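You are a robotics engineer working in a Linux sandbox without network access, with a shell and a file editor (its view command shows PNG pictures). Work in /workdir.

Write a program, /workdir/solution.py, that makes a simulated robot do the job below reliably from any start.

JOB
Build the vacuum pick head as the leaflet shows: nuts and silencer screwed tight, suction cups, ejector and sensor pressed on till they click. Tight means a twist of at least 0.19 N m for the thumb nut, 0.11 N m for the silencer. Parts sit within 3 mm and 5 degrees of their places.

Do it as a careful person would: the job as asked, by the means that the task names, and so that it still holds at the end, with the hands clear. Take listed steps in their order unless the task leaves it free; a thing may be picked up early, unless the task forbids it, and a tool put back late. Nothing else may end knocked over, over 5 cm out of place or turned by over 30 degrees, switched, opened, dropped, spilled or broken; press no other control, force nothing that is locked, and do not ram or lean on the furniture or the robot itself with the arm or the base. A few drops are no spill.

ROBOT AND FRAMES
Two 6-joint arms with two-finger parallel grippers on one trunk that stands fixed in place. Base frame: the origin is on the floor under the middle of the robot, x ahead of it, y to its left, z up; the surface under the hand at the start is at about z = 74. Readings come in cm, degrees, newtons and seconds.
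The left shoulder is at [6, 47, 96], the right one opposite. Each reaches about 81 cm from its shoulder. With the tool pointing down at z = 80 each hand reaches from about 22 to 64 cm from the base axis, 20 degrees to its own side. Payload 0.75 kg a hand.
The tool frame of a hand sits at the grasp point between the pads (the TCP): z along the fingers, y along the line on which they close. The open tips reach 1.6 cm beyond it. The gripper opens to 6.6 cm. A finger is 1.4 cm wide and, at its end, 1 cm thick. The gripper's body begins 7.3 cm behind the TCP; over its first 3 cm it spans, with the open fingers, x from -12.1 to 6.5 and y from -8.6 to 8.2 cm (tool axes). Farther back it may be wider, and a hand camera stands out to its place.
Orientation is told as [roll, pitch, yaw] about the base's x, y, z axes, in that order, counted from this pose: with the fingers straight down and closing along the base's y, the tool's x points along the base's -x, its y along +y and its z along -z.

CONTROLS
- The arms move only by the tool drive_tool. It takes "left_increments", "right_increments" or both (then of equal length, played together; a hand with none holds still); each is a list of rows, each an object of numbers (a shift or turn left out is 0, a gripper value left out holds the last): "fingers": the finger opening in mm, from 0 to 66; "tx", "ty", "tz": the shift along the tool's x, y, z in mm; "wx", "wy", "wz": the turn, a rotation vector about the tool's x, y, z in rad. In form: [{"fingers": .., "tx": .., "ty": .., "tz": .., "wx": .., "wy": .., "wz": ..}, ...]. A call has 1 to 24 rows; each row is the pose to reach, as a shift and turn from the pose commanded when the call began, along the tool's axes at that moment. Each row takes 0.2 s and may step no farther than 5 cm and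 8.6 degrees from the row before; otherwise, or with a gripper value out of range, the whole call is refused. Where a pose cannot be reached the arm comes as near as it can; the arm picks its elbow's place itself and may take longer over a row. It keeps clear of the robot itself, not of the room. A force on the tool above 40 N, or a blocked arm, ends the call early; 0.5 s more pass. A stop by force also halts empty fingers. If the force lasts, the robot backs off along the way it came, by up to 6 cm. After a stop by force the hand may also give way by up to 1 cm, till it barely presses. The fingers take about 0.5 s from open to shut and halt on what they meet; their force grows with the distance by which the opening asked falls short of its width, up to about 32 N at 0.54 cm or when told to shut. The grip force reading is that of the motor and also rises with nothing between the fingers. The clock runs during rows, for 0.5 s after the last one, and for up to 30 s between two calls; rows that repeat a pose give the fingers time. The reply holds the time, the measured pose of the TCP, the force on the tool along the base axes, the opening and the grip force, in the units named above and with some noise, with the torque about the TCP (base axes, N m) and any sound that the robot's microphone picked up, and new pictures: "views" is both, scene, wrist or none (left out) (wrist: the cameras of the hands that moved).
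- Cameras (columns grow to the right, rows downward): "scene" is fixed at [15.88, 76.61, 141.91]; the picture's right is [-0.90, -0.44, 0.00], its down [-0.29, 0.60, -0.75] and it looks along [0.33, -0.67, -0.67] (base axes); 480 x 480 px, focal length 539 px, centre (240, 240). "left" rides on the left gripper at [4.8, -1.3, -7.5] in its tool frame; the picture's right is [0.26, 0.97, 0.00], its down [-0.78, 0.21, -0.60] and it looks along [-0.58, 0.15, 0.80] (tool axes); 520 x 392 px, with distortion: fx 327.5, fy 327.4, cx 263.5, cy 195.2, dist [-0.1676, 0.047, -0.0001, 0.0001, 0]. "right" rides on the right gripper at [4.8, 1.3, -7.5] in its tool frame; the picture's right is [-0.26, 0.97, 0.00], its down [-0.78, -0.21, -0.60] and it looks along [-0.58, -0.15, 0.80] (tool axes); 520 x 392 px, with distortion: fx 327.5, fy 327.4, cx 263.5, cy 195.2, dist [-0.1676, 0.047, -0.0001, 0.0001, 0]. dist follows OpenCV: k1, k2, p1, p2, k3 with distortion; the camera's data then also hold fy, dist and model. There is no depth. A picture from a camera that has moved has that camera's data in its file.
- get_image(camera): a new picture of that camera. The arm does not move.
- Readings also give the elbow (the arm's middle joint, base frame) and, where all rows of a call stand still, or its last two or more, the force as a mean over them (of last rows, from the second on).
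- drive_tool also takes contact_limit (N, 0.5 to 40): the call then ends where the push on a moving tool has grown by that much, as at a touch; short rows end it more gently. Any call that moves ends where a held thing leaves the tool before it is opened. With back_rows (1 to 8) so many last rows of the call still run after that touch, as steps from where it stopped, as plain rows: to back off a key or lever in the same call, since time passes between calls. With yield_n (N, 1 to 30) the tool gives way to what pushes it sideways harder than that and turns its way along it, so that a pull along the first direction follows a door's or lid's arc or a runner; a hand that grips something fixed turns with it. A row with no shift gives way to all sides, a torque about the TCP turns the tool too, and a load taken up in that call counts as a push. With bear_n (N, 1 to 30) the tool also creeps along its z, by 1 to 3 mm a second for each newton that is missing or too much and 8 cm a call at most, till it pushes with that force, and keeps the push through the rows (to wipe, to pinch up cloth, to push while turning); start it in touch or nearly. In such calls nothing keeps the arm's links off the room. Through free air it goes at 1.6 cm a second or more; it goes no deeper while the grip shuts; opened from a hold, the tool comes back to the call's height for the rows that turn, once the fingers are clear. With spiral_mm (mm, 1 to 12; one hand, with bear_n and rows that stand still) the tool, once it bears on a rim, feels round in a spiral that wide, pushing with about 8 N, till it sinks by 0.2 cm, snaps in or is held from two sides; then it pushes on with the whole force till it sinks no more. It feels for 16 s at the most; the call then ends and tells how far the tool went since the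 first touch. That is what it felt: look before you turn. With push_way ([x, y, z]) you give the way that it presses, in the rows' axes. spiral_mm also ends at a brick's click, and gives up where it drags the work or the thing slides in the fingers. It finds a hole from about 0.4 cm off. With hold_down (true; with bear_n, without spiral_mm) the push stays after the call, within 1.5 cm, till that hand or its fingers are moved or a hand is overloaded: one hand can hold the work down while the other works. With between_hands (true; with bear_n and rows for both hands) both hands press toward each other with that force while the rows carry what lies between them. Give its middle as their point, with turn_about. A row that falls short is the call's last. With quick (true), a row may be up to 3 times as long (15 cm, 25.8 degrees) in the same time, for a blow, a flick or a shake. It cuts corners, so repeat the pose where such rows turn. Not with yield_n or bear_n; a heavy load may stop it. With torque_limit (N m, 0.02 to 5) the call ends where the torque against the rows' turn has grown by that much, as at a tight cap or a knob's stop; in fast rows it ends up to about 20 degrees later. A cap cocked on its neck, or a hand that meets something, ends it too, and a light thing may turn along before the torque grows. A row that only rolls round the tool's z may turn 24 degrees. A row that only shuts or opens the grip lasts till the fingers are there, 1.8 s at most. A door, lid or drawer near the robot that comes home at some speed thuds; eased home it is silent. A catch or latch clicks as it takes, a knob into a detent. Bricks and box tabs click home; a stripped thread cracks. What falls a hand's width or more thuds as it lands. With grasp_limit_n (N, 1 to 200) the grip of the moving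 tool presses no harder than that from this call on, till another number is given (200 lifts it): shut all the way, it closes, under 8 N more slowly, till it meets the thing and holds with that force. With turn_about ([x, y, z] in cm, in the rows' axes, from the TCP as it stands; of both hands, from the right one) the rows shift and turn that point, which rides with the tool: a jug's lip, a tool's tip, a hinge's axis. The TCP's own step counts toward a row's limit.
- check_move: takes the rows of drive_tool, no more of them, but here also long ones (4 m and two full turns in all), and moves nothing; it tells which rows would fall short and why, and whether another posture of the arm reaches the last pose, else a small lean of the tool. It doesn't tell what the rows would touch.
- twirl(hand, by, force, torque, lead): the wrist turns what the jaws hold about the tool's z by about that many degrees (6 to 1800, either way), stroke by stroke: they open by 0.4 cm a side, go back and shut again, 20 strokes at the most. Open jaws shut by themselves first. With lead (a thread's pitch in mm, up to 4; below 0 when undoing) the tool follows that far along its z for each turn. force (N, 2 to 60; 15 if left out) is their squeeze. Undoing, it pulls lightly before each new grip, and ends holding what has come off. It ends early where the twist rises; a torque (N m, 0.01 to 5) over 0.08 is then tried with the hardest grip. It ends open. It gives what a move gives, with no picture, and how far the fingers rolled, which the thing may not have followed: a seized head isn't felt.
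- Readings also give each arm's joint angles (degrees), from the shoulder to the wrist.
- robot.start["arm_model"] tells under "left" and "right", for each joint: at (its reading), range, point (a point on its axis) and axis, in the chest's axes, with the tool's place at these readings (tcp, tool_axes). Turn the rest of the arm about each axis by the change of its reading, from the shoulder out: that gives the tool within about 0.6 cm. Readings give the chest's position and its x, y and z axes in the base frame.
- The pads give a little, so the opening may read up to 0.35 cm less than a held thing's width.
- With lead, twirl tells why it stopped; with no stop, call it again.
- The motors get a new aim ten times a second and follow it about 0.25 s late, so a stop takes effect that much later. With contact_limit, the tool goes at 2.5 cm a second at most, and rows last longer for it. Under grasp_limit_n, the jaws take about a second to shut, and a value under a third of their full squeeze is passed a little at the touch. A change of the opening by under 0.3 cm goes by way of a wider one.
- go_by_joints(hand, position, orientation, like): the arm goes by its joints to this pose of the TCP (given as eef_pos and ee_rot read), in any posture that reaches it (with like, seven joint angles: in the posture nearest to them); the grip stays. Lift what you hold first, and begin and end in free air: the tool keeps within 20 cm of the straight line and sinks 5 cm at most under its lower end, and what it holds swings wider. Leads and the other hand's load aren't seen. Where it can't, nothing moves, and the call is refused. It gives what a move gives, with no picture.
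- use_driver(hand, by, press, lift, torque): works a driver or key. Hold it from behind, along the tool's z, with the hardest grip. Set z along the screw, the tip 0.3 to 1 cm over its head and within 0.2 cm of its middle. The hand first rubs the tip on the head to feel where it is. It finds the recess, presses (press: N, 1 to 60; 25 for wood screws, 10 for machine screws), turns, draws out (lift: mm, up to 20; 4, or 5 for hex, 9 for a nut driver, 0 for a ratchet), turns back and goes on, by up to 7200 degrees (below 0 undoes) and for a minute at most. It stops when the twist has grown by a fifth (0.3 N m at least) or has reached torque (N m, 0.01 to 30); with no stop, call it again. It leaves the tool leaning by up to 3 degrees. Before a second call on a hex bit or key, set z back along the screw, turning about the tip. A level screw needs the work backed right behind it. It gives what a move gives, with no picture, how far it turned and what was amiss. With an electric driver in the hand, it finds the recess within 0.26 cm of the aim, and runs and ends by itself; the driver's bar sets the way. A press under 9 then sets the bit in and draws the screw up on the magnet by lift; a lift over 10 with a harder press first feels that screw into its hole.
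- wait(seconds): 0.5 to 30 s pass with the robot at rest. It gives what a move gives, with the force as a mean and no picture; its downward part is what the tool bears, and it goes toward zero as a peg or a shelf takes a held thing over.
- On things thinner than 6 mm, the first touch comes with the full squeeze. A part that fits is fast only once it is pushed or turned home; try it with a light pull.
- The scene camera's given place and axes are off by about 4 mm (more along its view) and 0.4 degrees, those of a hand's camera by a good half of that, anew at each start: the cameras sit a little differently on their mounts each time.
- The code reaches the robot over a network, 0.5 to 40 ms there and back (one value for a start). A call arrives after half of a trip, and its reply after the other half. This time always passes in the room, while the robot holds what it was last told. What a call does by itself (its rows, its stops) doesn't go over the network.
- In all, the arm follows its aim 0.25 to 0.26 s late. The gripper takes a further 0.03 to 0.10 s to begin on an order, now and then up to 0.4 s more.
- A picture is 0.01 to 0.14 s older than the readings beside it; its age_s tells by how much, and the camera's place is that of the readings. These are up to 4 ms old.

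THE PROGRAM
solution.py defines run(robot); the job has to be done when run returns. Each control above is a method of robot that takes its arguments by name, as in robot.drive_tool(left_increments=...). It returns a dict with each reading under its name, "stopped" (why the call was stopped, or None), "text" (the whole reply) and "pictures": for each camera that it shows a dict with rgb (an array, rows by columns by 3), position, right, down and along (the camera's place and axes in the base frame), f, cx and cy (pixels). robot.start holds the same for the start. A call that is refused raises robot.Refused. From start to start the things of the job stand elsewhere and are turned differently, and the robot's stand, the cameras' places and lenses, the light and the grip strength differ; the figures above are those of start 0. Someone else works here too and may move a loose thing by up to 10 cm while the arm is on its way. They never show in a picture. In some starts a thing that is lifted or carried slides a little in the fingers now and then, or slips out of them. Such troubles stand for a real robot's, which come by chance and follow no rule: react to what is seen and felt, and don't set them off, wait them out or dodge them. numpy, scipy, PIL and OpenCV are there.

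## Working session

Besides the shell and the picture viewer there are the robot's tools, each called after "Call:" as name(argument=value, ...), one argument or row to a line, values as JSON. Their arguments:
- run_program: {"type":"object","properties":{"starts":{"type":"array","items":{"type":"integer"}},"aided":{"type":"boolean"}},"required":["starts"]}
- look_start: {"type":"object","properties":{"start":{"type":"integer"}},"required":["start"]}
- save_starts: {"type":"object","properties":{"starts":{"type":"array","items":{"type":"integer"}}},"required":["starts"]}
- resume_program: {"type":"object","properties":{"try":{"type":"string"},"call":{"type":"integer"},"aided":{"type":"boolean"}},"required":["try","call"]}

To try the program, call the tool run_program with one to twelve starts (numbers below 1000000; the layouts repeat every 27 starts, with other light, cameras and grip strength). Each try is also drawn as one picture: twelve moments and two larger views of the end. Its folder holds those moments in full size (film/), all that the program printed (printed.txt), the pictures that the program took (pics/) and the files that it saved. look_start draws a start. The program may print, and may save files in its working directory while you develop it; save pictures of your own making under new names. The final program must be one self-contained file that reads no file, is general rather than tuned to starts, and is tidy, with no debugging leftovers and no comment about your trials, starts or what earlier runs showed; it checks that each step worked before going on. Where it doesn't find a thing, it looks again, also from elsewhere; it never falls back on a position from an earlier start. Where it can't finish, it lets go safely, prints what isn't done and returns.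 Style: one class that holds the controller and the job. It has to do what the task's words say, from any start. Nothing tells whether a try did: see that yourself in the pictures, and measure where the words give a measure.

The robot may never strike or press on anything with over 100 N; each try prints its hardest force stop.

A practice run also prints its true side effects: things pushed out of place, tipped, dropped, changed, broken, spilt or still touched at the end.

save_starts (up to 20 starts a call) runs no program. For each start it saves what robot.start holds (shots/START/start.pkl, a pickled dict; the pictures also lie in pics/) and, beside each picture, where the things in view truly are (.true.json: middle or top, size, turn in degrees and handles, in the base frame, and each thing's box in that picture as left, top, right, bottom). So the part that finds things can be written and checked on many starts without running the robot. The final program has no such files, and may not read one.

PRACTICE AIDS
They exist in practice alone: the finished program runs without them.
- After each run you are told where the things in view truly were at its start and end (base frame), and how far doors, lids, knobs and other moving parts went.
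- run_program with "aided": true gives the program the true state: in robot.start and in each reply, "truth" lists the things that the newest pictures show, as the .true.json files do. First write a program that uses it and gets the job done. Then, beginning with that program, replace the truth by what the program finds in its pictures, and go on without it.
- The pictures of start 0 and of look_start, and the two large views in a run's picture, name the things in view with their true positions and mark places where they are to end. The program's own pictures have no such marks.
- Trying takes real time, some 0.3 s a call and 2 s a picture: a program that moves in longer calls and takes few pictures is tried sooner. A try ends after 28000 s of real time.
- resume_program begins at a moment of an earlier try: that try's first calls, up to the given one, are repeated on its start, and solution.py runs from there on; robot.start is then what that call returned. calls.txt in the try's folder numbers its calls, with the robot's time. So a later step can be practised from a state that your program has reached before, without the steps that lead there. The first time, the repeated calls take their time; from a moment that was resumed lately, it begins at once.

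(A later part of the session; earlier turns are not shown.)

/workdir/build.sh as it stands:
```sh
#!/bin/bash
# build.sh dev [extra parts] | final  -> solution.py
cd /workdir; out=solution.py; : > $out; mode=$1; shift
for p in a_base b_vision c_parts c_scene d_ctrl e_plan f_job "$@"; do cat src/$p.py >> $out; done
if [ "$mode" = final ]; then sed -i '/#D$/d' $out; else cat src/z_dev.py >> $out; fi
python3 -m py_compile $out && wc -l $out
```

Call:
run_program(
  starts=[243,244,245,246,247,248,249,250,251,252,253,254],
  aided=false,
)

```text
start 243: the program ran to its end; ended at 1207 s after 809 calls; force stops 0; side effects: none; picture: runs/042_start243/film.png
truly, at the start (base frame, cm): pick head body middle [42.7, 2.8, 76.4], turned 79.0 degrees; brass stem middle [36.3, 45.8, 76.6], turned 57.0 degrees; brass stem middle [26.5, 30.7, 76.6], turned -69.0 degrees; brass stem middle [56.9, 16.7, 76.6], turned -136.0 degrees; brass stem middle [29.0, -0.1, 76.6], turned -88.0 degrees; retaining strip middle [52.6, -34.7, 75.6], turned -99.0 degrees; thumb nut middle [49.7, -18.2, 74.7], turned -1.0 degrees; thumb nut middle [29.1, -34.9, 74.7], turned 150.0 degrees; silencer middle [70.4, -22.2, 76.2], turned -45.0 degrees; ejector cartridge middle [55.1, -5.8, 75.6], turned -42.0 degrees; vacuum sensor middle [30.4, -14.1, 75.6], turned 101.0 degrees; suction cup middle [61.2, 12.4, 74.9], turned 105.0 degrees; suction cup middle [26.7, 22.1, 74.9], turned 23.0 degrees; suction cup middle [30.6, 12.5, 74.9], turned 92.0 degrees; suction cup middle [36.2, 32.4, 74.9], turned 152.0 degrees; fitting stand middle [40.5, -27.0, 75.0], turned -90.0 degrees
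truly, at the end (base frame, cm): pick head body middle [42.1, 3.0, 76.4], turned 77.0 degrees; brass stem middle [45.4, 4.8, 78.0], turned 89.0 degrees; brass stem middle [46.5, 9.7, 78.0], turned -73.0 degrees; brass stem middle [44.3, -0.1, 78.0], turned -162.0 degrees; brass stem middle [43.2, -5.0, 78.0], turned -101.0 degrees; retaining strip middle [44.9, 2.4, 77.3], turned 77.0 degrees; thumb nut middle [47.6, 14.4, 78.4], turned 18.0 degrees; thumb nut middle [42.1, -9.7, 78.4], turned 127.0 degrees; silencer middle [38.9, 3.7, 78.0], turned 92.0 degrees; ejector cartridge middle [37.7, -1.7, 76.6], turned -175.0 degrees; vacuum sensor middle [40.1, 9.1, 77.2], turned 77.0 degrees; suction cup middle [46.5, 9.7, 81.0], turned 169.0 degrees; suction cup middle [44.3, -0.1, 81.0], turned 85.0 degrees; suction cup middle [45.4, 4.8, 81.0], turned 108.0 degrees; suction cup middle [43.2, -5.0, 81.0], turned -26.0 degrees; stem stand middle [45.5, 32.0, 74.9], turned -90.0 degrees
Setback: the ejector is not where it was
The pick head is built.

start 244: the program ran to its end; ended at 1132 s after 750 calls; force stops 0; side effects: none; picture: runs/042_start244/film.png
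truly, at the start (base frame, cm): pick head body middle [38.5, -9.0, 76.4], turned -176.0 degrees; brass stem middle [57.2, 21.0, 76.6], turned -13.0 degrees; brass stem middle [56.2, 25.5, 76.6], turned 174.0 degrees; brass stem middle [59.9, 31.3, 76.6], turned -89.0 degrees; brass stem middle [46.7, 3.2, 76.6], turned 132.0 degrees; retaining strip middle [58.0, -44.2, 75.4], turned -85.0 degrees; thumb nut middle [59.0, -3.3, 74.7], turned 57.0 degrees; thumb nut middle [31.4, -40.9, 74.7], turned -163.0 degrees; silencer middle [55.8, -18.8, 76.2], turned 67.0 degrees; ejector cartridge middle [29.8, -32.6, 75.6], turned -3.0 degrees; vacuum sensor middle [35.8, -25.1, 76.2], turned -65.0 degrees; suction cup middle [42.2, 11.3, 74.9], turned -167.0 degrees; suction cup middle [34.4, 1.0, 74.9], turned 3.0 degrees; suction cup middle [51.4, 10.9, 74.9], turned 21.0 degrees; suction cup middle [54.8, 5.2, 74.9], turned -134.0 degrees; stem stand middle [45.5, 27.0, 74.9], turned -90.0 degrees
truly, at the end (base frame, cm): pick head body middle [36.7, -14.1, 76.4], turned -174.0 degrees; brass stem middle [38.9, -11.1, 78.0], turned -69.0 degrees; brass stem middle [33.9, -11.6, 78.0], turned 104.0 degrees; brass stem middle [28.9, -12.0, 78.0], turned -145.0 degrees; brass stem middle [43.9, -10.6, 78.0], turned 137.0 degrees; retaining strip middle [36.4, -11.3, 77.3], turned 5.0 degrees; thumb nut middle [24.1, -12.5, 78.4], turned -69.0 degrees; thumb nut middle [48.7, -10.1, 78.4], turned 119.0 degrees; silencer middle [37.0, -17.4, 78.0], turned 84.0 degrees; ejector cartridge middle [42.4, -16.8, 76.6], turned 2.0 degrees; vacuum sensor middle [31.5, -17.9, 77.2], turned 6.0 degrees; suction cup middle [38.9, -11.1, 81.0], turned 76.0 degrees; suction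 cup middle [43.9, -10.6, 81.0], turned -6.0 degrees; suction cup middle [33.9, -11.6, 81.0], turned -15.0 degrees; suction cup middle [28.9, -12.0, 81.0], turned -159.0 degrees; fitting stand middle [40.1, -32.4, 75.0], turned -90.0 degrees
Setback: the nut is not where it was
The pick head is built.

start 245: the program ran to its end; ended at 1172 s after 769 calls; force stops 0; side effects: none; picture: runs/042_start245/film.png
truly, at the start (base frame, cm): pick head body middle [53.0, -2.2, 76.4], turned -9.0 degrees; brass stem middle [65.9, 24.4, 76.6], turned -149.0 degrees; brass stem middle [48.2, 48.5, 76.6], turned 15.0 degrees; brass stem middle [48.1, 10.2, 76.6], turned 0.0 degrees; brass stem middle [51.8, 15.3, 76.6], turned 55.0 degrees; retaining strip middle [59.3, -29.0, 75.6], turned -86.0 degrees; thumb nut middle [66.7, -25.0, 74.7], turned -60.0 degrees; thumb nut middle [44.1, -34.6, 74.7], turned 117.0 degrees; silencer middle [46.3, -18.2, 76.8], turned 143.0 degrees; ejector cartridge middle [34.1, 9.5, 75.6], turned 125.0 degrees; vacuum sensor middle [32.2, -24.8, 75.6], turned 104.0 degrees; suction cup middle [40.2, 42.2, 74.9], turned 1.0 degrees; suction cup middle [71.3, 24.6, 74.9], turned -163.0 degrees; suction cup middle [43.3, 10.2, 74.9], turned -149.0 degrees; suction cup middle [31.9, 32.3, 74.9], turned -69.0 degrees; fitting stand middle [47.2, -21.7, 75.0], turned -100.0 degrees
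truly, at the end (base frame, cm): pick head body middle [38.3, 3.9, 76.4], turned -71.0 degrees; brass stem middle [38.1, -4.1, 78.0], turned 166.0 degrees; brass stem middle [34.8, 5.3, 78.0], turned -37.0 degrees; brass stem middle [33.1, 10.0, 78.0], turned -15.0 degrees; brass stem middle [36.4, 0.6, 78.0], turned 31.0 degrees; retaining strip middle [35.6, 3.0, 77.3], turned -71.0 degrees; thumb nut middle [31.5, 14.7, 78.4], turned -3.0 degrees; thumb nut middle [39.7, -8.7, 78.4], turned 133.0 degrees; silencer middle [41.4, 5.0, 78.0], turned -154.0 degrees; ejector cartridge middle [39.5, 10.2, 76.6], turned 129.0 degrees; vacuum sensor middle [43.2, -0.2, 77.2], turned 110.0 degrees; suction cup middle [34.8, 5.3, 81.0], turned -87.0 degrees; suction cup middle [38.1, -4.1, 81.0], turned -129.0 degrees; suction cup middle [33.1, 10.0, 81.0], turned 156.0 degrees; suction cup middle [36.4, 0.6, 81.0], turned -94.0 degrees; fitting stand middle [47.2, -21.7, 75.0], turned -100.0 degrees
The pick head is built.

start 246: the program ran to its end; ended at 1183 s after 747 calls; force stops 0; side effects: none; picture: runs/042_start246/film.png
truly, at the start (base frame, cm): pick head body middle [41.8, -7.2, 76.4], turned 88.0 degrees; brass stem middle [46.3, 13.5, 76.6], turned -130.0 degrees; brass stem middle [54.2, 30.7, 76.6], turned 174.0 degrees; brass stem middle [29.4, 5.0, 76.6], turned 62.0 degrees; brass stem middle [33.5, 13.8, 76.6], turned 50.0 degrees; retaining strip middle [29.2, -33.2, 74.4], turned -101.0 degrees; thumb nut middle [53.3, 4.7, 74.7], turned -129.0 degrees; thumb nut middle [43.3, -28.6, 75.3], turned -114.0 degrees; silencer middle [27.4, -11.4, 76.2], turned -124.0 degrees; ejector cartridge middle [56.4, -6.4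, 75.6], turned -134.0 degrees; vacuum sensor middle [71.5, -22.8, 75.6], turned 133.0 degrees; suction cup middle [53.9, 0.0, 74.9], turned 7.0 degrees; suction cup middle [58.5, 11.0, 74.9], turned 144.0 degrees; suction cup middle [49.5, 27.3, 75.0], turned 74.0 degrees; suction cup middle [48.9, 20.5, 75.1], turned -112.0 degrees; stem stand middle [42.8, 31.4, 74.9], turned -99.0 degrees
truly, at the end (base frame, cm): pick head body middle [41.3, -7.2, 76.4], turned 88.0 degrees; brass stem middle [44.3, -4.8, 78.0], turned -161.0 degrees; brass stem middle [44.4, 0.1, 78.0], turned 142.0 degrees; brass stem middle [44.0, -14.8, 78.0], turned 46.0 degrees; brass stem middle [44.1, -9.8, 78.0], turned 49.0 degrees; retaining strip middle [44.3, -7.3, 77.3], turned -92.0 degrees; thumb nut middle [44.5, 5.1, 78.4], turned 54.0 degrees; thumb nut middle [43.8, -19.7, 78.4], turned -154.0 degrees; silencer middle [38.1, -7.2, 78.0], turned -126.0 degrees; ejector cartridge middle [37.9, -12.7, 76.6], turned 89.0 degrees; vacuum sensor middle [38.2, -1.7, 77.2], turned 89.0 degrees; suction cup middle [44.0, -14.8, 81.0], turned 80.0 degrees; suction cup middle [44.1, -9.8, 81.0], turned 142.0 degrees; suction cup middle [44.3, -4.8, 81.0], turned -63.0 degrees; suction cup middle [44.4, 0.1, 81.0], turned -156.0 degrees; stem stand middle [42.8, 31.4, 74.9], turned -99.0 degrees
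The pick head is built.

start 247: the program ran to its end; ended at 1230 s after 787 calls; force stops 0; side effects: none; picture: runs/042_start247/film.png
truly, at the start (base frame, cm): pick head body middle [48.3, -10.6, 76.4], turned 180.0 degrees; brass stem middle [45.1, 4.0, 76.6], turned 104.0 degrees; brass stem middle [44.7, 44.5, 76.6], turned -84.0 degrees; brass stem middle [48.4, 10.0, 76.6], turned 54.0 degrees; brass stem middle [47.0, 15.4, 76.6], turned 161.0 degrees; retaining strip middle [58.9, -36.0, 75.6], turned -87.0 degrees; thumb nut middle [52.1, -22.1, 74.7], turned -38.0 degrees; thumb nut middle [28.2, -17.9, 74.7], turned -74.0 degrees; silencer middle [26.8, -29.1, 76.2], turned -156.0 degrees; ejector cartridge middle [41.9, -0.5, 75.6], turned 161.0 degrees; vacuum sensor middle [50.9, -39.7, 75.6], turned 45.0 degrees; suction cup middle [48.5, 30.0, 74.9], turned -133.0 degrees; suction cup middle [44.0, 26.6, 75.1], turned -127.0 degrees; suction cup middle [56.2, 4.4, 74.9], turned 39.0 degrees; suction cup middle [36.3, -0.3, 74.9], turned 54.0 degrees; stem stand middle [34.0, 24.7, 74.9], turned -126.0 degrees
truly, at the end (base frame, cm): pick head body middle [37.8, -15.9, 76.4], turned -164.0 degrees; brass stem middle [44.2, -11.1, 78.0], turned 92.0 degrees; brass stem middle [29.8, -15.2, 78.0], turned -84.0 degrees; brass stem middle [39.4, -12.4, 78.0], turned 69.0 degrees; brass stem middle [34.6, -13.8, 78.0], turned -153.0 degrees; retaining strip middle [37.0, -13.2, 77.3], turned -164.0 degrees; thumb nut middle [25.1, -16.6, 78.4], turned -135.0 degrees; thumb nut middle [48.9, -9.6, 78.4], turned -113.0 degrees; silencer middle [38.7, -19.0, 78.0], turned -151.0 degrees; ejector cartridge middle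 [44.1, -17.4, 76.6], turned -2.0 degrees; vacuum sensor middle [33.5, -20.5, 77.2], turned 17.0 degrees; suction cup middle [39.4, -12.4, 81.0], turned -40.0 degrees; suction cup middle [29.8, -15.2, 81.0], turned 51.0 degrees; suction cup middle [34.6, -13.8, 81.0], turned 72.0 degrees; suction cup middle [44.2, -11.1, 81.0], turned 42.0 degrees; stem stand middle [34.0, 24.7, 74.9], turned -126.0 degrees
Setback: the sensor is not where it was
The pick head is built.

start 248: the program ran to its end; ended at 1107 s after 701 calls; force stops 0; side effects: none; picture: runs/042_start248/film.png
truly, at the start (base frame, cm): pick head body middle [30.1, 8.7, 76.4], turned 90.0 degrees; brass stem middle [53.2, 12.9, 76.6], turned -104.0 degrees; brass stem middle [41.5, 7.7, 76.6], turned 161.0 degrees; brass stem middle [36.7, -14.8, 76.6], turned -127.0 degrees; brass stem middle [48.3, -8.8, 76.6], turned -110.0 degrees; retaining strip middle [58.4, -33.5, 75.6], turned 104.0 degrees; thumb nut middle [46.6, -18.0, 74.7], turned 122.0 degrees; thumb nut middle [41.0, -45.2, 75.0], turned -109.0 degrees; silencer middle [29.3, -19.8, 76.2], turned -105.0 degrees; ejector cartridge middle [33.5, -8.9, 75.6], turned 49.0 degrees; vacuum sensor middle [48.6, -4.0, 75.6], turned -5.0 degrees; suction cup middle [34.7, 40.3, 74.9], turned 56.0 degrees; suction cup middle [59.3, 11.5, 74.9], turned -11.0 degrees; suction cup middle [34.7, 26.9, 74.9], turned 0.0 degrees; suction cup middle [39.7, -4.1, 74.9], turned 109.0 degrees; fitting stand middle [37.8, -36.3, 75.0], turned -85.0 degrees
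truly, at the end (base frame, cm): pick head body middle [29.4, 8.8, 76.4], turned 90.0 degrees; brass stem middle [32.2, 6.3, 78.0], turned -135.0 degrees; brass stem middle [32.2, 11.2, 78.0], turned 164.0 degrees; brass stem middle [32.2, 1.3, 78.0], turned -108.0 degrees; brass stem middle [32.3, 16.2, 78.0], turned -111.0 degrees; retaining strip middle [32.3, 8.7, 77.3], turned 90.0 degrees; thumb nut middle [32.2, -3.6, 78.4], turned -76.0 degrees; thumb nut middle [32.3, 21.2, 78.4], turned -12.0 degrees; silencer middle [26.2, 8.8, 78.0], turned 159.0 degrees; ejector cartridge middle [26.1, 3.3, 76.6], turned 34.0 degrees; vacuum sensor middle [26.2, 14.3, 77.2], turned -90.0 degrees; suction cup middle [32.2, 1.3, 81.0], turned 11.0 degrees; suction cup middle [32.3, 16.2, 81.0], turned -12.0 degrees; suction cup middle [32.2, 6.3, 81.0], turned -30.0 degrees; suction cup middle [32.2, 11.2, 81.0], turned 108.0 degrees; stem stand middle [45.5, 27.0, 74.9], turned -90.0 degrees
The pick head is built.

start 249: the program ran to its end; ended at 1254 s after 870 calls; force stops 0; side effects: none; picture: runs/042_start249/film.png
truly, at the start (base frame, cm): pick head body middle [40.3, -6.0, 76.4], turned -110.0 degrees; brass stem middle [40.1, 17.5, 76.6], turned -78.0 degrees; brass stem middle [32.4, 25.3, 76.6], turned 115.0 degrees; brass stem middle [30.8, 18.1, 76.6], turned 72.0 degrees; brass stem middle [54.3, 3.4, 76.6], turned 110.0 degrees; retaining strip middle [58.5, -32.1, 75.5], turned -100.0 degrees; thumb nut middle [42.8, -39.4, 75.3], turned 162.0 degrees; thumb nut middle [74.9, -30.9, 74.7], turned -158.0 degrees; silencer middle [69.7, -23.9, 76.2], turned -22.0 degrees; ejector cartridge middle [52.0, -28.0, 75.6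], turned -16.0 degrees; vacuum sensor middle [36.7, -45.2, 75.6], turned -6.0 degrees; suction cup middle [60.9, 41.9, 74.9], turned -46.0 degrees; suction cup middle [58.0, 18.2, 74.9], turned -47.0 degrees; suction cup middle [56.6, -6.5, 74.9], turned -82.0 degrees; suction cup middle [57.9, 8.9, 74.9], turned -23.0 degrees; fitting stand middle [45.5, -32.0, 75.0], turned -90.0 degrees
truly, at the end (base frame, cm): pick head body middle [39.4, -6.0, 76.4], turned -108.0 degrees; brass stem middle [39.0, 2.0, 78.0], turned -81.0 degrees; brass stem middle [35.8, -7.5, 78.0], turned 140.0 degrees; brass stem middle [37.4, -2.7, 78.0], turned 54.0 degrees; brass stem middle [34.3, -12.2, 78.0], turned 116.0 degrees; retaining strip middle [36.7, -5.2, 77.3], turned -109.0 degrees; thumb nut middle [40.6, 6.7, 78.4], turned -140.0 degrees; thumb nut middle [32.8, -16.9, 78.4], turned 34.0 degrees; silencer middle [42.5, -7.0, 78.0], turned -30.0 degrees; ejector cartridge middle [44.2, -1.8, 76.6], turned 145.0 degrees; vacuum sensor middle [40.8, -12.2, 77.2], turned 72.0 degrees; suction cup middle [39.0, 2.0, 81.0], turned -95.0 degrees; suction cup middle [37.4, -2.7, 81.0], turned -96.0 degrees; suction cup middle [35.8, -7.5, 81.0], turned -70.0 degrees; suction cup middle [34.3, -12.2, 81.0], turned 97.0 degrees; fitting stand middle [45.5, -32.0, 75.0], turned -90.0 degrees
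Setback: a pose is out of reach
The pick head is built.

start 250: the program ran to its end; ended at 1290 s after 838 calls; force stops 0; side effects: none; picture: runs/042_start250/film.png
truly, at the start (base frame, cm): pick head body middle [38.6, -14.0, 76.4], turned -136.0 degrees; brass stem middle [56.0, 21.2, 76.6], turned -173.0 degrees; brass stem middle [56.3, -3.8, 76.6], turned -154.0 degrees; brass stem middle [57.9, 33.8, 76.6], turned -14.0 degrees; brass stem middle [41.0, 34.9, 76.6], turned -21.0 degrees; retaining strip middle [54.6, -53.3, 75.6], turned 77.0 degrees; thumb nut middle [39.9, -30.9, 74.7], turned -89.0 degrees; thumb nut middle [37.8, -53.1, 74.7], turned 69.0 degrees; silencer middle [58.3, -25.8, 76.2], turned 94.0 degrees; ejector cartridge middle [57.9, -8.6, 75.6], turned 27.0 degrees; vacuum sensor middle [61.7, -32.6, 75.6], turned -121.0 degrees; suction cup middle [62.4, 8.9, 74.9], turned -106.0 degrees; suction cup middle [57.5, 10.2, 74.9], turned 8.0 degrees; suction cup middle [60.9, -1.3, 74.9], turned 146.0 degrees; suction cup middle [61.0, 4.0, 74.9], turned 138.0 degrees; stem stand middle [45.5, 17.0, 74.9], turned -90.0 degrees
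truly, at the end (base frame, cm): pick head body middle [35.7, -16.5, 76.4], turned -137.0 degrees; brass stem middle [39.3, -9.4, 78.0], turned 143.0 degrees; brass stem middle [31.9, -16.2, 78.0], turned 80.0 degrees; brass stem middle [28.3, -19.6, 78.0], turned 32.0 degrees; brass stem middle [35.6, -12.7, 78.0], turned -126.0 degrees; retaining strip middle [33.8, -14.4, 77.3], turned 43.0 degrees; thumb nut middle [42.9, -6.0, 78.4], turned -142.0 degrees; thumb nut middle [24.7, -22.9, 78.4], turned -44.0 degrees; silencer middle [37.9, -18.9, 78.0], turned 107.0 degrees; ejector cartridge middle [41.9, -15.2, 76.6], turned -170.0 degrees; vacuum sensor middle [33.9, -22.7, 77.2], turned -137.0 degrees; suction cup middle [35.6, -12.7, 81.0], turned -137.0 degrees; suction cup middle [39.3, -9.4, 81.0], turned -24.0 degrees; suction cup middle [28.3, -19.6, 81.0], turned -110.0 degrees; suction cup middle [31.9, -16.2, 81.0], turned 92.0 degrees; fitting stand middle [40.5, -42.0, 75.0], turned -90.0 degrees
Setback: a pose is out of reach
The pick head is built.

start 251: the program ran to its end; ended at 1208 s after 791 calls; force stops 0; side effects: none; picture: runs/042_start251/film.png
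truly, at the start (base frame, cm): pick head body middle [43.8, -3.4, 76.4], turned -98.0 degrees; brass stem middle [32.3, 37.2, 76.6], turned -83.0 degrees; brass stem middle [57.5, 10.0, 76.6], turned -127.0 degrees; brass stem middle [26.6, 25.8, 76.6], turned -146.0 degrees; brass stem middle [32.2, 6.2, 76.6], turned 103.0 degrees; retaining strip middle [53.3, -35.6, 75.6], turned -85.0 degrees; thumb nut middle [60.2, -40.9, 74.7], turned 72.0 degrees; thumb nut middle [41.2, -47.5, 74.7], turned 18.0 degrees; silencer middle [28.0, -24.3, 76.2], turned -89.0 degrees; ejector cartridge middle [39.3, -26.0, 76.2], turned 61.0 degrees; vacuum sensor middle [42.9, -21.6, 75.1], turned 3.0 degrees; suction cup middle [28.8, 1.1, 74.9], turned 4.0 degrees; suction cup middle [61.8, 17.8, 74.9], turned -173.0 degrees; suction cup middle [53.7, 34.3, 75.0], turned 148.0 degrees; suction cup middle [29.8, -5.9, 74.9], turned 5.0 degrees; fitting stand middle [40.9, -33.0, 75.0], turned -88.0 degrees
truly, at the end (base frame, cm): pick head body middle [42.0, -5.3, 76.4], turned -98.0 degrees; brass stem middle [38.9, -7.4, 78.0], turned -46.0 degrees; brass stem middle [39.5, -2.5, 78.0], turned -151.0 degrees; brass stem middle [38.2, -12.4, 78.0], turned -93.0 degrees; brass stem middle [40.1, 2.5, 78.0], turned 113.0 degrees; retaining strip middle [39.2, -4.9, 77.3], turned -98.0 degrees; thumb nut middle [37.6, -17.2, 78.4], turned 87.0 degrees; thumb nut middle [40.8, 7.4, 78.4], turned -73.0 degrees; silencer middle [45.2, -5.7, 78.0], turned -70.0 degrees; ejector cartridge middle [45.9, -0.3, 76.6], turned -140.0 degrees; vacuum sensor middle [44.5, -11.1, 77.2], turned 83.0 degrees; suction cup middle [40.1, 2.5, 81.0], turned 11.0 degrees; suction cup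 middle [38.9, -7.4, 81.0], turned 163.0 degrees; suction cup middle [38.2, -12.4, 81.0], turned 19.0 degrees; suction cup middle [39.5, -2.5, 81.0], turned -3.0 degrees; fitting stand middle [40.9, -33.0, 75.0], turned -88.0 degrees
Setback: the cup is not where it was
The pick head is built.

start 252: the program ran to its end; ended at 1365 s after 888 calls; force stops 0; side effects: none; picture: runs/042_start252/film.png
truly, at the start (base frame, cm): pick head body middle [53.5, -9.0, 76.4], turned 3.0 degrees; brass stem middle [34.3, -5.2, 76.6], turned -55.0 degrees; brass stem middle [37.5, 8.9, 76.6], turned -56.0 degrees; brass stem middle [45.9, 3.6, 76.6], turned -79.0 degrees; brass stem middle [46.9, 7.5, 76.6], turned 100.0 degrees; retaining strip middle [64.7, -40.0, 75.6], turned -79.0 degrees; thumb nut middle [31.3, -22.0, 74.7], turned -179.0 degrees; thumb nut middle [52.0, -19.2, 74.7], turned 3.0 degrees; silencer middle [42.7, -34.9, 76.8], turned 173.0 degrees; ejector cartridge middle [33.9, -27.4, 75.6], turned -116.0 degrees; vacuum sensor middle [53.6, -28.1, 75.6], turned 133.0 degrees; suction cup middle [62.7, 2.0, 74.9], turned -82.0 degrees; suction cup middle [59.5, 9.2, 74.9], turned -144.0 degrees; suction cup middle [64.8, 17.0, 74.9], turned 28.0 degrees; suction cup middle [66.4, 34.5, 74.9], turned 69.0 degrees; fitting stand middle [47.2, -41.1, 75.0], turned -96.0 degrees
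truly, at the end (base frame, cm): pick head body middle [47.9, -14.9, 76.4], turned -39.0 degrees; brass stem middle [40.3, -12.4, 78.0], turned -65.0 degrees; brass stem middle [44.2, -15.6, 78.0], turned -80.0 degrees; brass stem middle [48.1, -18.7, 78.0], turned -73.0 degrees; brass stem middle [52.0, -21.8, 78.0], turned 106.0 degrees; retaining strip middle [46.1, -17.1, 77.3], turned -38.0 degrees; thumb nut middle [55.8, -24.9, 78.4], turned 143.0 degrees; thumb nut middle [36.5, -9.4, 78.4], turned -6.0 degrees; silencer middle [50.0, -12.4, 78.0], turned -66.0 degrees; ejector cartridge middle [45.7, -8.9, 76.6], turned -94.0 degrees; vacuum sensor middle [54.3, -15.8, 77.2], turned 141.0 degrees; suction cup middle [48.1, -18.7, 81.0], turned 164.0 degrees; suction cup middle [40.3, -12.4, 81.0], turned -154.0 degrees; suction cup middle [44.2, -15.6, 81.0], turned 34.0 degrees; suction cup middle [52.0, -21.8, 81.0], turned 0.0 degrees; fitting stand middle [47.2, -41.2, 75.0], turned -96.0 degrees
Setback: the silencer is not where it was
Setback: the silencer is not where it was
The pick head is built.

start 253: the program ran to its end; ended at 1044 s after 701 calls; force stops 0; side effects: none; picture: runs/042_start253/film.png
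truly, at the start (base frame, cm): pick head body middle [45.5, 2.0, 76.4], turned -91.0 degrees; brass stem middle [56.6, 19.4, 76.6], turned -143.0 degrees; brass stem middle [27.4, -4.5, 76.6], turned 60.0 degrees; brass stem middle [29.9, 8.5, 76.6], turned 157.0 degrees; brass stem middle [57.3, -6.3, 76.6], turned -158.0 degrees; retaining strip middle [56.4, -32.6, 75.5], turned 82.0 degrees; thumb nut middle [30.2, -10.9, 74.7], turned 156.0 degrees; thumb nut middle [40.2, -19.4, 75.3], turned 165.0 degrees; silencer middle [29.7, 1.9, 76.2], turned 104.0 degrees; ejector cartridge middle [20.8, -4.6, 75.6], turned -66.0 degrees; vacuum sensor middle [44.3, -38.4, 75.6], turned -62.0 degrees; suction cup middle [53.8, 45.9, 74.9], turned 19.0 degrees; suction cup middle [28.1, 16.8, 74.9], turned -136.0 degrees; suction cup middle [56.2, 13.2, 74.9], turned -141.0 degrees; suction cup middle [34.2, 0.0, 74.9], turned -163.0 degrees; fitting stand middle [35.5, -27.0, 75.0], turned -90.0 degrees
truly, at the end (base frame, cm): pick head body middle [42.2, 5.9, 76.4], turned -85.0 degrees; brass stem middle [38.8, 13.1, 78.0], turned -167.0 degrees; brass stem middle [39.2, 8.1, 78.0], turned 65.0 degrees; brass stem middle [39.6, 3.1, 78.0], turned 163.0 degrees; brass stem middle [40.1, -1.8, 78.0], turned -152.0 degrees; retaining strip middle [39.5, 5.6, 77.3], turned -85.0 degrees; thumb nut middle [40.5, -6.7, 78.4], turned 127.0 degrees; thumb nut middle [38.3, 18.0, 78.4], turned 177.0 degrees; silencer middle [45.5, 6.2, 78.0], turned 115.0 degrees; ejector cartridge middle [45.0, 11.7, 76.7], turned 77.0 degrees; vacuum sensor middle [46.0, 0.7, 77.2], turned 96.0 degrees; suction cup middle [40.1, -1.8, 81.0], turned -35.0 degrees; suction cup middle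 [39.6, 3.1, 81.0], turned -130.0 degrees; suction cup middle [39.2, 8.1, 81.0], turned -165.0 degrees; suction cup middle [38.8, 13.1, 81.0], turned -157.0 degrees; fitting stand middle [35.5, -27.0, 75.0], turned -90.0 degrees
The pick head is built.

start 254: the program ran to its end; ended at 1047 s after 692 calls; force stops 0; side effects: none; picture: runs/042_start254/film.png
truly, at the start (base frame, cm): pick head body middle [37.9, -7.0, 76.4], turned -91.0 degrees; brass stem middle [55.4, -5.5, 76.6], turned 28.0 degrees; brass stem middle [58.7, 26.1, 76.6], turned -170.0 degrees; brass stem middle [46.7, 11.8, 76.6], turned -175.0 degrees; brass stem middle [26.1, 29.5, 76.6], turned 153.0 degrees; retaining strip middle [28.3, -38.9, 74.4], turned -82.0 degrees; thumb nut middle [49.6, 5.2, 74.7], turned 159.0 degrees; thumb nut middle [59.2, -23.4, 74.7], turned 52.0 degrees; silencer middle [62.4, -32.7, 76.2], turned -129.0 degrees; ejector cartridge middle [35.5, -44.7, 75.6], turned 156.0 degrees; vacuum sensor middle [51.9, -25.3, 75.6], turned 92.0 degrees; suction cup middle [48.2, 39.6, 74.9], turned -14.0 degrees; suction cup middle [50.6, 33.6, 75.5], turned -5.0 degrees; suction cup middle [55.8, 19.3, 74.9], turned -102.0 degrees; suction cup middle [31.1, 11.9, 74.9], turned -128.0 degrees; stem stand middle [45.5, 27.0, 74.9], turned -90.0 degrees
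truly, at the end (base frame, cm): pick head body middle [37.4, -6.9, 76.4], turned -92.0 degrees; brass stem middle [34.5, -9.3, 78.0], turned 43.0 degrees; brass stem middle [34.8, 0.7, 78.0], turned 143.0 degrees; brass stem middle [34.6, -4.3, 78.0], turned 168.0 degrees; brass stem middle [34.3, -14.3, 78.0], turned -133.0 degrees; retaining strip middle [34.5, -6.8, 77.3], turned -92.0 degrees; thumb nut middle [35.0, 5.6, 78.4], turned 128.0 degrees; thumb nut middle [34.1, -19.2, 78.4], turned 8.0 degrees; silencer middle [40.6, -7.0, 78.0], turned -99.0 degrees; ejector cartridge middle [40.8, -1.5, 76.6], turned -146.0 degrees; vacuum sensor middle [40.4, -12.5, 77.2], turned 88.0 degrees; suction cup middle [34.5, -9.3, 81.0], turned -17.0 degrees; suction cup middle [34.3, -14.3, 81.0], turned 158.0 degrees; suction cup middle [34.8, 0.7, 81.0], turned -137.0 degrees; suction cup middle [34.6, -4.3, 81.0], turned -130.0 degrees; fitting stand middle [40.5, -32.0, 75.0], turned -90.0 degrees
The pick head is built.
```

View /workdir/runs/042_start250/film.png

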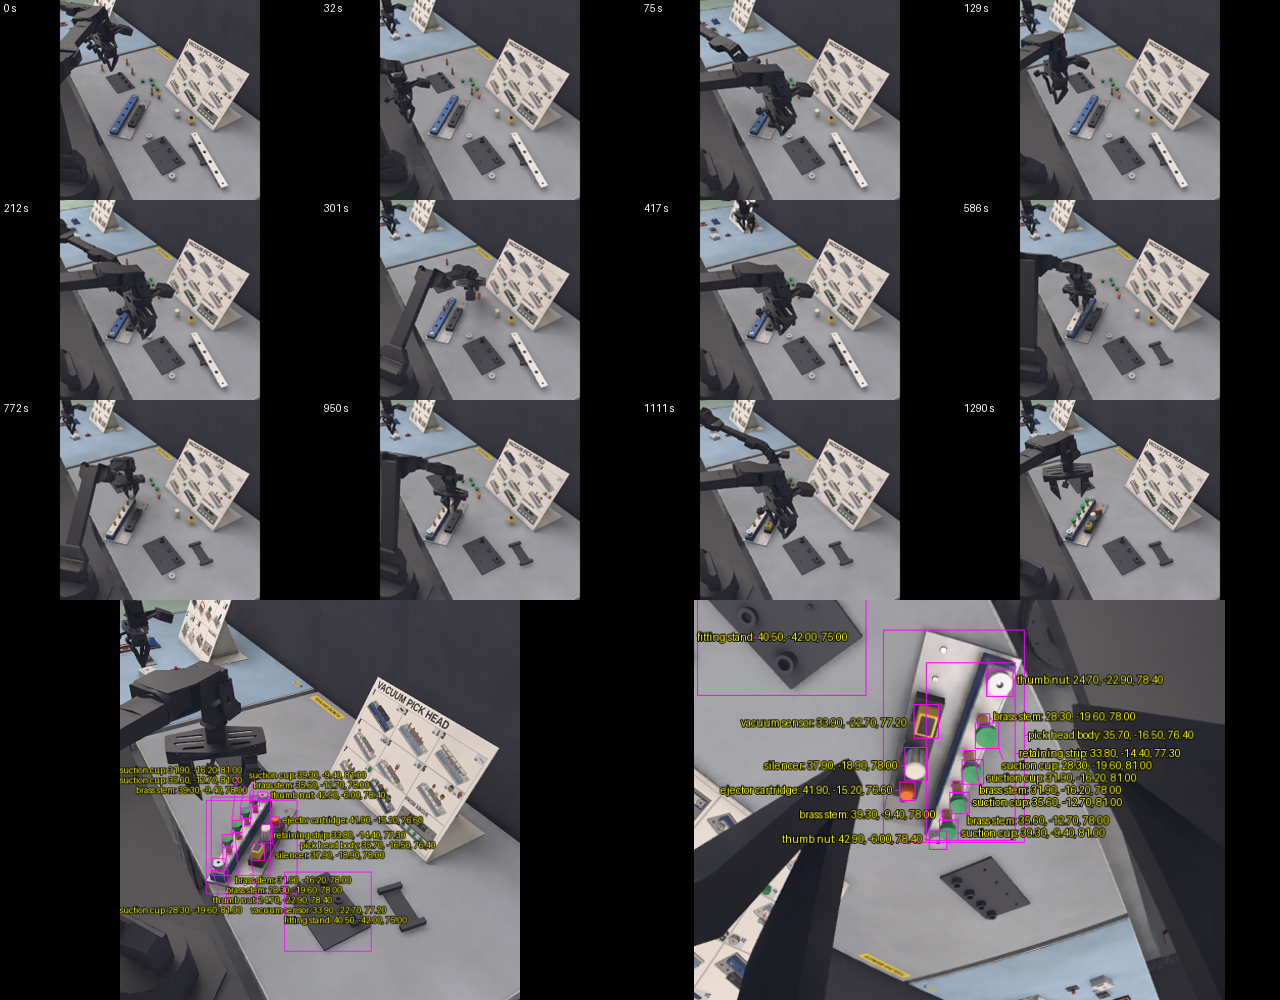

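```bash
cd /workdir; ls runs/042_start250; grep -n "out of reach" -B12 -A3 src/d_ctrl.py src/e_plan.py | cut -c1-130 | head -90; head -5 runs/042_start250/calls.txt | cut -c1-200
```

```text
calls.txt
film
film.png
pics
printed.txt
solution.py
src/d_ctrl.py-170-
src/d_ctrl.py-171-    def send(self, hand, steps, fingers, **options):
src/d_ctrl.py-172-        """Commands these small motions from the present aim, one a row."""
src/d_ctrl.py-173-        rows = [dict(zip(("wx", "wy", "wz", "tx", "ty", "tz"),
src/d_ctrl.py-174-                         map(float, step * np.array([1, 1, 1, 10, 10, 10])))) for step in steps]
src/d_ctrl.py-175-        if fingers is not None:
src/d_ctrl.py-176-            rows[0]["fingers"] = float(np.clip(10 * fingers, 0, 66))
src/d_ctrl.py-177-            self.opening[hand] = fingers or self.opening[hand]
src/d_ctrl.py-178-        try:
src/d_ctrl.py-179-            reply = self.call("drive_tool", **{hand + "_increments": rows}, **options)
src/d_ctrl.py-180-        except self.robot.Refused as refusal:
src/d_ctrl.py-181-            raise Setback(f"a move was refused: {refusal}") from refusal
src/d_ctrl.py:182:        if "hand out of reach" in reply["text"] and not reply["stopped"]:
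src/d_ctrl.py:183:            reply = dict(reply, stopped="a pose is out of reach")
src/d_ctrl.py-184-        if not reply["stopped"]:
src/d_ctrl.py-185-            self.aim[hand] = self.aim[hand] @ motion(steps[-1])
src/d_ctrl.py-186-        elif "commanded pose is now the measured one" in reply["stopped"]:
--
src/d_ctrl.py-243-            if norm(step[:3, 3]) > pace or np.trace(step) < 2 + 2 * np.cos(8.3 * DEG):
src/d_ctrl.py-244-                rows.append(pose)
src/d_ctrl.py-245-        return rows[1:] + [poses[-1]] * (1 + rest)
src/d_ctrl.py-246-
src/d_ctrl.py-247-    def slide(self, hand, tool, pace=2.0, **options):
src/d_ctrl.py-248-        """Moves the tool straight to a nearby pose."""
src/d_ctrl.py-249-        start = self.tool(hand)
src/d_ctrl.py-250-        whole = vector_of(inverse(start) @ tool)
src/d_ctrl.py-251-        count = 1 + int(max(norm(whole[3:]) / 1.5, norm(whole[:3]) / (6 * DEG)))
src/d_ctrl.py-252-        path = self.joints_for(hand, np.array([start @ motion(whole * (i + 1) / count)
src/d_ctrl.py-253-                                               for i in range(count)]))
src/d_ctrl.py-254-        if np.isnan(path).any():
src/d_ctrl.py:255:            raise Setback("a pose is out of reach")
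src/d_ctrl.py-256-        return self.follow(hand, path, pace, **options)
src/d_ctrl.py-257-
src/d_ctrl.py-258-    def settle(self, hand, tool, across=0.06, upright=0.2, tries=6):
--
src/d_ctrl.py-330-        for things, wanted, slope in (([], 9.5, 0.6), (self.things(), 2.5, 0.2)):
src/d_ctrl.py-331-            room = gripper_room(tools, min(self.gap(hand), 4), wide, things, wanted, load)
src/d_ctrl.py-332-            ends = [room[end] + slope * norm((places - places[end])[:, :2]) for end in (0, -1)]
src/d_ctrl.py-333-            if (room < np.minimum(np.minimum(*ends), wanted) - 0.5).any():
src/d_ctrl.py-334-                return False
src/d_ctrl.py-335-        return True
src/d_ctrl.py-336-
src/d_ctrl.py-337-    def swing_to(self, hand, tool, **options):
src/d_ctrl.py-338-        """Moves the tool to a pose by the joints, the shoulder lifting it as far as is needed."""
src/d_ctrl.py-339-        shoulder, offsets = self.shoulder[hand], self.offsets[hand]
src/d_ctrl.py-340-        start, end = self.joints_for(hand, np.array([self.tool(hand), tool]))
src/d_ctrl.py-341-        if np.isnan(end).any():
src/d_ctrl.py:342:            raise Setback("a pose is out of reach")
src/d_ctrl.py-343-        lifts = sorted(product((0, 5, 10, 16, 24, 34), repeat=2), key=sum)
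src/d_ctrl.py-344-        for first, last in DEG * np.multiply.outer(lifts, (0, -1, 0, 0, 0, 0)):
src/d_ctrl.py-345-            path = [start, start + first, end + last, end]
--
src/e_plan.py-308-                swung = turn(z=-way * lever / (lever ** 2 + STRIP_BOX[1][0] ** 2 / 3))
src/e_plan.py-309-                goal = flat @ shift(lever, -way) @ swung @ shift(-lever)
src/e_plan.py-310-                if room_at(things, points_of(Thing(STRIP, goal)) + 0.1 * UP).min() < 2.4:
src/e_plan.py-311-                    break
src/e_plan.py-312-                ends = shift(*-(way + 1.0) * flat[:3, 1]) @ starts
src/e_plan.py-313-                costs = self.tool_costs(np.stack([starts, ends], 1), np.full(len(starts), 5.3),
src/e_plan.py-314-                                        things, least=0)[HANDS.index(hand)].max(1)
src/e_plan.py-315-                best, cost = costs.argmin(), costs.min() + 0.2 * abs(x) - 0.5 * way
src/e_plan.py-316-                choices.append((cost, starts[best], ends[best], goal))
src/e_plan.py-317-        cost, *poses = min(choices, key=lambda choice: choice[0], default=(np.inf,))
src/e_plan.py-318-        note("SWEEP", cost, [pose[:3, 3] for pose in poses])  #D
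src/e_plan.py-319-        if np.isinf(cost):
src/e_plan.py:320:            raise Setback("the strip lies out of reach")
src/e_plan.py-321-        return hand, *poses
src/e_plan.py-322-
1 0.2 s get_image
2 7.6 s drive_tool
3 12.2 s drive_tool
4 14.3 s drive_tool
5 14.3 s get_image
```

```bash
cd /workdir && for s in 249 250; do echo == $s; cat runs/042_start$s/printed.txt | head; awk '{print $4,$5,$6,$7}' runs/042_start$s/calls.txt | sort | uniq -c | sort -rn | head -5; ls runs/042_start$s/pics | grep scene | grep png | tr '\n' ' '; echo; done; sed -n 186,400p src/d_ctrl.py
```

```text
== 249
Setback: a pose is out of reach
The pick head is built.
    648 drive_tool   
    222 get_image   
000_scene.png 001_scene.png 
== 250
Setback: a pose is out of reach
The pick head is built.
    640 drive_tool   
    198 get_image   
000_scene.png 001_scene.png 
        elif "commanded pose is now the measured one" in reply["stopped"]:
            self.aim[hand] = self.reading(hand)
        else:
            self.aim[hand] = self.resting_aim(hand)
        if self.holds(hand) and self.gap(hand) < self.load.width - 0.7:
            self.dropped.append(self.load.kind)
            self.load = replace(self.load, width=self.gap(hand)) if self.gap(hand) > 0.3 else None
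            raise Setback(f"the {self.dropped[-1].name} has slipped")
        return reply

    def drive(self, hand, aims, fingers=None, **options):
        """Commands these poses, one a row; returns the reply of the last call."""
        for first in range(0, len(aims), 20):
            steps = [vector_of(inverse(self.aim[hand]) @ aim) for aim in aims[first:first + 20]]
            reply = self.send(hand, steps, fingers, **options)
            if reply["stopped"]:
                break
        return reply

    def roll(self, hand, angle, **options):
        """Turns the last joint alone to this angle."""
        way = angle - arm_joints(self.shoulder[hand], self.aim[hand])[5]
        angles = np.r_[np.linspace(0, way, 2 + int(abs(way) / (23.5 * DEG)))[1:], way]
        return self.send(hand, np.outer(angles, (0, 0, 1, 0, 0, 0)), None, **options)

    def follow(self, hand, path, pace=4.0, rest=1, push=None, **options):
        """Leads the joints along a path of readings, at pace cm a row, allowing for friction.

        With push, a force in base axes, the commands end as far beyond the path as gives that
        force. Without, the way is free, and what the joints miss corrects the known command.
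        """
        shoulder = self.shoulder[hand]
        place = self.joints_for(hand, self.tool(hand))
        command = arm_joints(shoulder, self.aim[hand])
        stations, moved = [command], np.zeros(6, bool)
        for goal in path:
            moving = np.abs(goal - place) > SMALLEST_TRIM
            command = np.where(moving, goal + joint_lead(goal, goal > place), command)
            place, moved = np.where(moving, goal, place), moved | moving
            stations.append(command)
        if push is not None:
            stations.append(command + self.levers(hand)[3:].T @ push / JOINT_STIFFNESS)
        reply = self.drive(hand, self.rows_along(hand, stations, pace, rest), **options)
        if push is None and not reply["stopped"]:
            miss = self.joints_for(hand, self.tool(hand)) - place
            miss -= 0.6 * np.clip(miss, -JOINT_SCATTER, JOINT_SCATTER)
            self.aim[hand] = arm_chain(shoulder, command + miss * moved)[0]
        return reply

    def rows_along(self, hand, stations, pace, rest):
        """Poses along a path of joint commands, no farther apart than a row may step."""
        dense = np.concatenate([np.linspace(a, b, 2 + int(np.abs(b - a).max() / (1.0 * DEG)))[1:]
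                                for a, b in zip(stations, stations[1:])])
        poses = [self.aim[hand]] + [arm_chain(self.shoulder[hand], joints)[0] for joints in dense]
        rows = [poses[0]]
        for pose, following in zip(poses[1:], poses[2:]):
            step = inverse(rows[-1]) @ following
            if norm(step[:3, 3]) > pace or np.trace(step) < 2 + 2 * np.cos(8.3 * DEG):
                rows.append(pose)
        return rows[1:] + [poses[-1]] * (1 + rest)

    def slide(self, hand, tool, pace=2.0, **options):
        """Moves the tool straight to a nearby pose."""
        start = self.tool(hand)
        whole = vector_of(inverse(start) @ tool)
        count = 1 + int(max(norm(whole[3:]) / 1.5, norm(whole[:3]) / (6 * DEG)))
        path = self.joints_for(hand, np.array([start @ motion(whole * (i + 1) / count)
                                               for i in range(count)]))
        if np.isnan(path).any():
            raise Setback("a pose is out of reach")
        return self.follow(hand, path, pace, **options)

    def settle(self, hand, tool, across=0.06, upright=0.2, tries=6):
        """Trims the joints till the tool truly rests at the pose.

        Once height and lean are right, only the joints with little friction are used, if they
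        keep the height. It gives up where something bears the hand.
        """
        for attempt in range(tries + 1):
            now = self.tool(hand)
            miss = np.r_[vector_of(tool @ inverse(now))[:3], tool[:3, 3] - now[:3, 3]]
            roughly = abs(miss[5]) < upright and norm(miss[:2]) < 1.1 * DEG
            if roughly and norm(miss[3:5]) < across and abs(miss[2]) < (0.2 + 3 * across) * DEG:
                return True
            if attempt == tries or self.state[hand + "_contact_force"][2] > 14:
                return False
            levers, change = self.levers(hand), np.zeros(6)
            change[EASY_JOINTS] = np.linalg.solve(levers[2:5, EASY_JOINTS], miss[2:5])
            if not roughly or abs(levers[5] @ change) > upright:
                if roughly: note("  six joints", miss[3:], levers[5] @ change)  #D
                change = np.linalg.solve(levers, miss)
            if not np.abs(change).max() < 12 * DEG:
                raise Setback("the arm does not come to its pose")
            if self.follow(hand, [self.joints_for(hand, now) + change], 2.0, 0)["stopped"]:
                return False

    def reach(self, hand, tool, across, upright, tries=3, pace=2.0):
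        """Brings the tool straight to a nearby pose in free air, and trims it there."""
        stopped = self.slide(hand, tool, pace)["stopped"]
        if not stopped:
            self.settle(hand, tool, across, upright, tries)
        if stopped or norm((tool - self.tool(hand))[:3, 3]) > 0.8:
            raise Setback("the hand did not get to its place")

    def descend(self, hand, tool, across):
        """Comes down to a pose close over something, in steps that cannot overshoot it."""
        for height in (1.5, 0.6):
            if self.tool(hand)[2, 3] > tool[2, 3] + height + 0.5:
                self.slide(hand, shift(z=height) @ tool)
        self.reach(hand, tool, across, 0.25)

    def bear_down(self, hand, force):
        """Presses down harder by this force, without a move aside."""
        return self.follow(hand, [], 0.3, 2, -force * UP)

    def wiggle(self, hand, size):
        """Stirs and twists the tool about its place, by the joints that have little friction."""
        angles = np.arange(1, 17) * np.pi / 4
        ways = size * np.c_[3 * DEG * np.sin(1.5 * angles), np.cos(angles), np.sin(angles)]
        joints = np.tile(arm_joints(self.shoulder[hand], self.aim[hand]), (18, 1))
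        joints[:16, EASY_JOINTS] += np.linalg.solve(self.levers(hand)[2:5, EASY_JOINTS], ways.T).T
        return self.drive(hand, [arm_chain(self.shoulder[hand], row)[0] for row in joints])

    def levers(self, hand):
        """The tool's small motion about its own place for a radian of each joint, as columns."""
        tool, screws = arm_chain(self.shoulder[hand], self.joints(hand) + self.offsets[hand])
        return adjoint(shift(*-tool[:3, 3])) @ screws

    def relax(self, hand):
        """Commands the pose that the arm has, so that it presses on nothing."""
        joints = self.joints_for(hand, self.tool(hand))
        leads = joint_lead(joints, True) + joint_lead(joints, False)
        sag = (0, 0.28 * leads[1], 0.14 * DEG, 0, 0, 0)
        stations = [arm_joints(self.shoulder[hand], self.aim[hand]), joints + sag]
        self.drive(hand, self.rows_along(hand, stations, 1.0, 0))

    def set_fingers(self, hand, gap, squeeze=200):
        return self.drive(hand, [self.aim[hand]] * 2, fingers=gap, grasp_limit_n=squeeze)

    def way_is_clear(self, hand, tools):
        """Whether a path soon rises above the parts, and keeps off all that is known."""
        load = points_of(self.load) if self.holds(hand) else ()
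        wide = self.gap(hand) if self.holds(hand) else 6.6
        places = tools[:, :3, 3]
        for things, wanted, slope in (([], 9.5, 0.6), (self.things(), 2.5, 0.2)):
            room = gripper_room(tools, min(self.gap(hand), 4), wide, things, wanted, load)
            ends = [room[end] + slope * norm((places - places[end])[:, :2]) for end in (0, -1)]
            if (room < np.minimum(np.minimum(*ends), wanted) - 0.5).any():
                return False
        return True

    def swing_to(self, hand, tool, **options):
        """Moves the tool to a pose by the joints, the shoulder lifting it as far as is needed."""
        shoulder, offsets = self.shoulder[hand], self.offsets[hand]
        start, end = self.joints_for(hand, np.array([self.tool(hand), tool]))
        if np.isnan(end).any():
            raise Setback("a pose is out of reach")
        lifts = sorted(product((0, 5, 10, 16, 24, 34), repeat=2), key=sum)
        for first, last in DEG * np.multiply.outer(lifts, (0, -1, 0, 0, 0, 0)):
            path = [start, start + first, end + last, end]
            joints = np.concatenate([np.linspace(a, b, 2 + int(np.abs(b - a).max() / (3 * DEG)))
                                     for a, b in zip(path, path[1:])])
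            if self.way_is_clear(hand, np.array([arm_chain(shoulder, row + offsets)[0]
                                                 for row in joints])):
                break
        else:
            note("no clear way")  #D
            path = [start, start + first / 2, end + last / 2, end]
        reply = self.follow(hand, path[1:], **options)
        if reply["stopped"]:
            raise Setback("the arm was stopped on its way: " + reply["stopped"])

    def park(self, hand):
        """Takes a hand out of the other one's way, over its own side of the table."""
        rest = leaning_tool(*self.shoulder[hand][:2] + (24, 0), TABLE + 26)
        if norm(self.tool(hand)[:3, 3] - rest[:3, 3]) > 4:
            self.swing_to(hand, rest)

    def travel(self, hand, tool, **options):
        self.park(HANDS[1 - HANDS.index(hand)])
        self.swing_to(hand, tool, **options)

    # ------------------------------------------------------------------------ vantage points

    def vantages(self, hand, points, distances, count):
        """Tool poses in free air that show the points; their lines of sight, shares and costs."""
        target, draw = points.mean(0), partial(self.random.uniform, size=count)
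        angles = np.c_[draw(-180, 180), draw(0, 55), draw(-180, 180)]
        tools = np.tile(np.eye(4), (count, 1, 1))
        tools[:, :3, :3] = Rotation.from_euler("ZYZ", angles, True).as_matrix() @ TOOL_DOWN[:3, :3]
        lines = unit(sight_lines(self.lens[hand], np.c_[draw(215, 305), draw(70, 230)]))
        lines = np.einsum("nij,nj->ni", (tools @ self.mount[hand])[:, :3, :3], lines)
        tools[:, :3, 3] = (target - lines * draw(*distances)[:, None]
                           - (tools @ self.mount[hand])[:, :3, 3])
        costs = self.posture_cost(hand, tools)
        good = np.flatnonzero(np.isfinite(costs) & (lines[:, 2] < -0.55))[:200]
        good = good[(gripper_room(tools[good], 4.0, 6.6, self.things(), 3.0) > 2.5)
                    & (tools[good, 2, 3] > TABLE + 8.5)]
        cameras = tools[good] @ self.mount[hand]
        pixels = project(self.lens[hand], carry_all(np.linalg.inv(cameras), points))
        shares = (sample(self.blind[hand], pixels, 1) == 0).mean(1) if len(good) else good
        return tools[good], lines[good], shares, costs[good]

    def view(self, points, distances, earlier=(), slope=60 * DEG, hands=HANDS):
        """Takes a picture of the points from about this slope, and unlike the earlier ones."""
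        target, choices = points.mean(0), []
        for hand in [shot.hand for shot in earlier[:1]] or hands:
            tools, lines, shares, costs = self.vantages(hand, points, distances, 2500)
            rays = target - lines[:, None] * np.arange(3.5, 12)[:, None]
            blocked = (1 - room_at(self.things(), rays, 1.0).min(1)).clip(0, 1)
            costs += 8 * (1 - shares) + 3 * blocked
            costs += 2.5 * np.abs(np.arcsin(-lines[:, 2]) - slope)
            costs += 0.6 * np.abs(self.joints_for(hand, tools) - self.joints(hand)).max(1)
            for shot in earlier:
                costs += 7 * excess(0.6, norm(lines - unit(target - shot.camera[:3, 3])))
```

```bash
cd /workdir && ls runs/042_start250/pics | head -6; ls runs/042_start250/pics | wc -l; ./build.sh dev
```

```text
000_left.json
000_left.png
000_right.json
000_right.png
000_scene.json
000_scene.png
402
2745 solution.py
```

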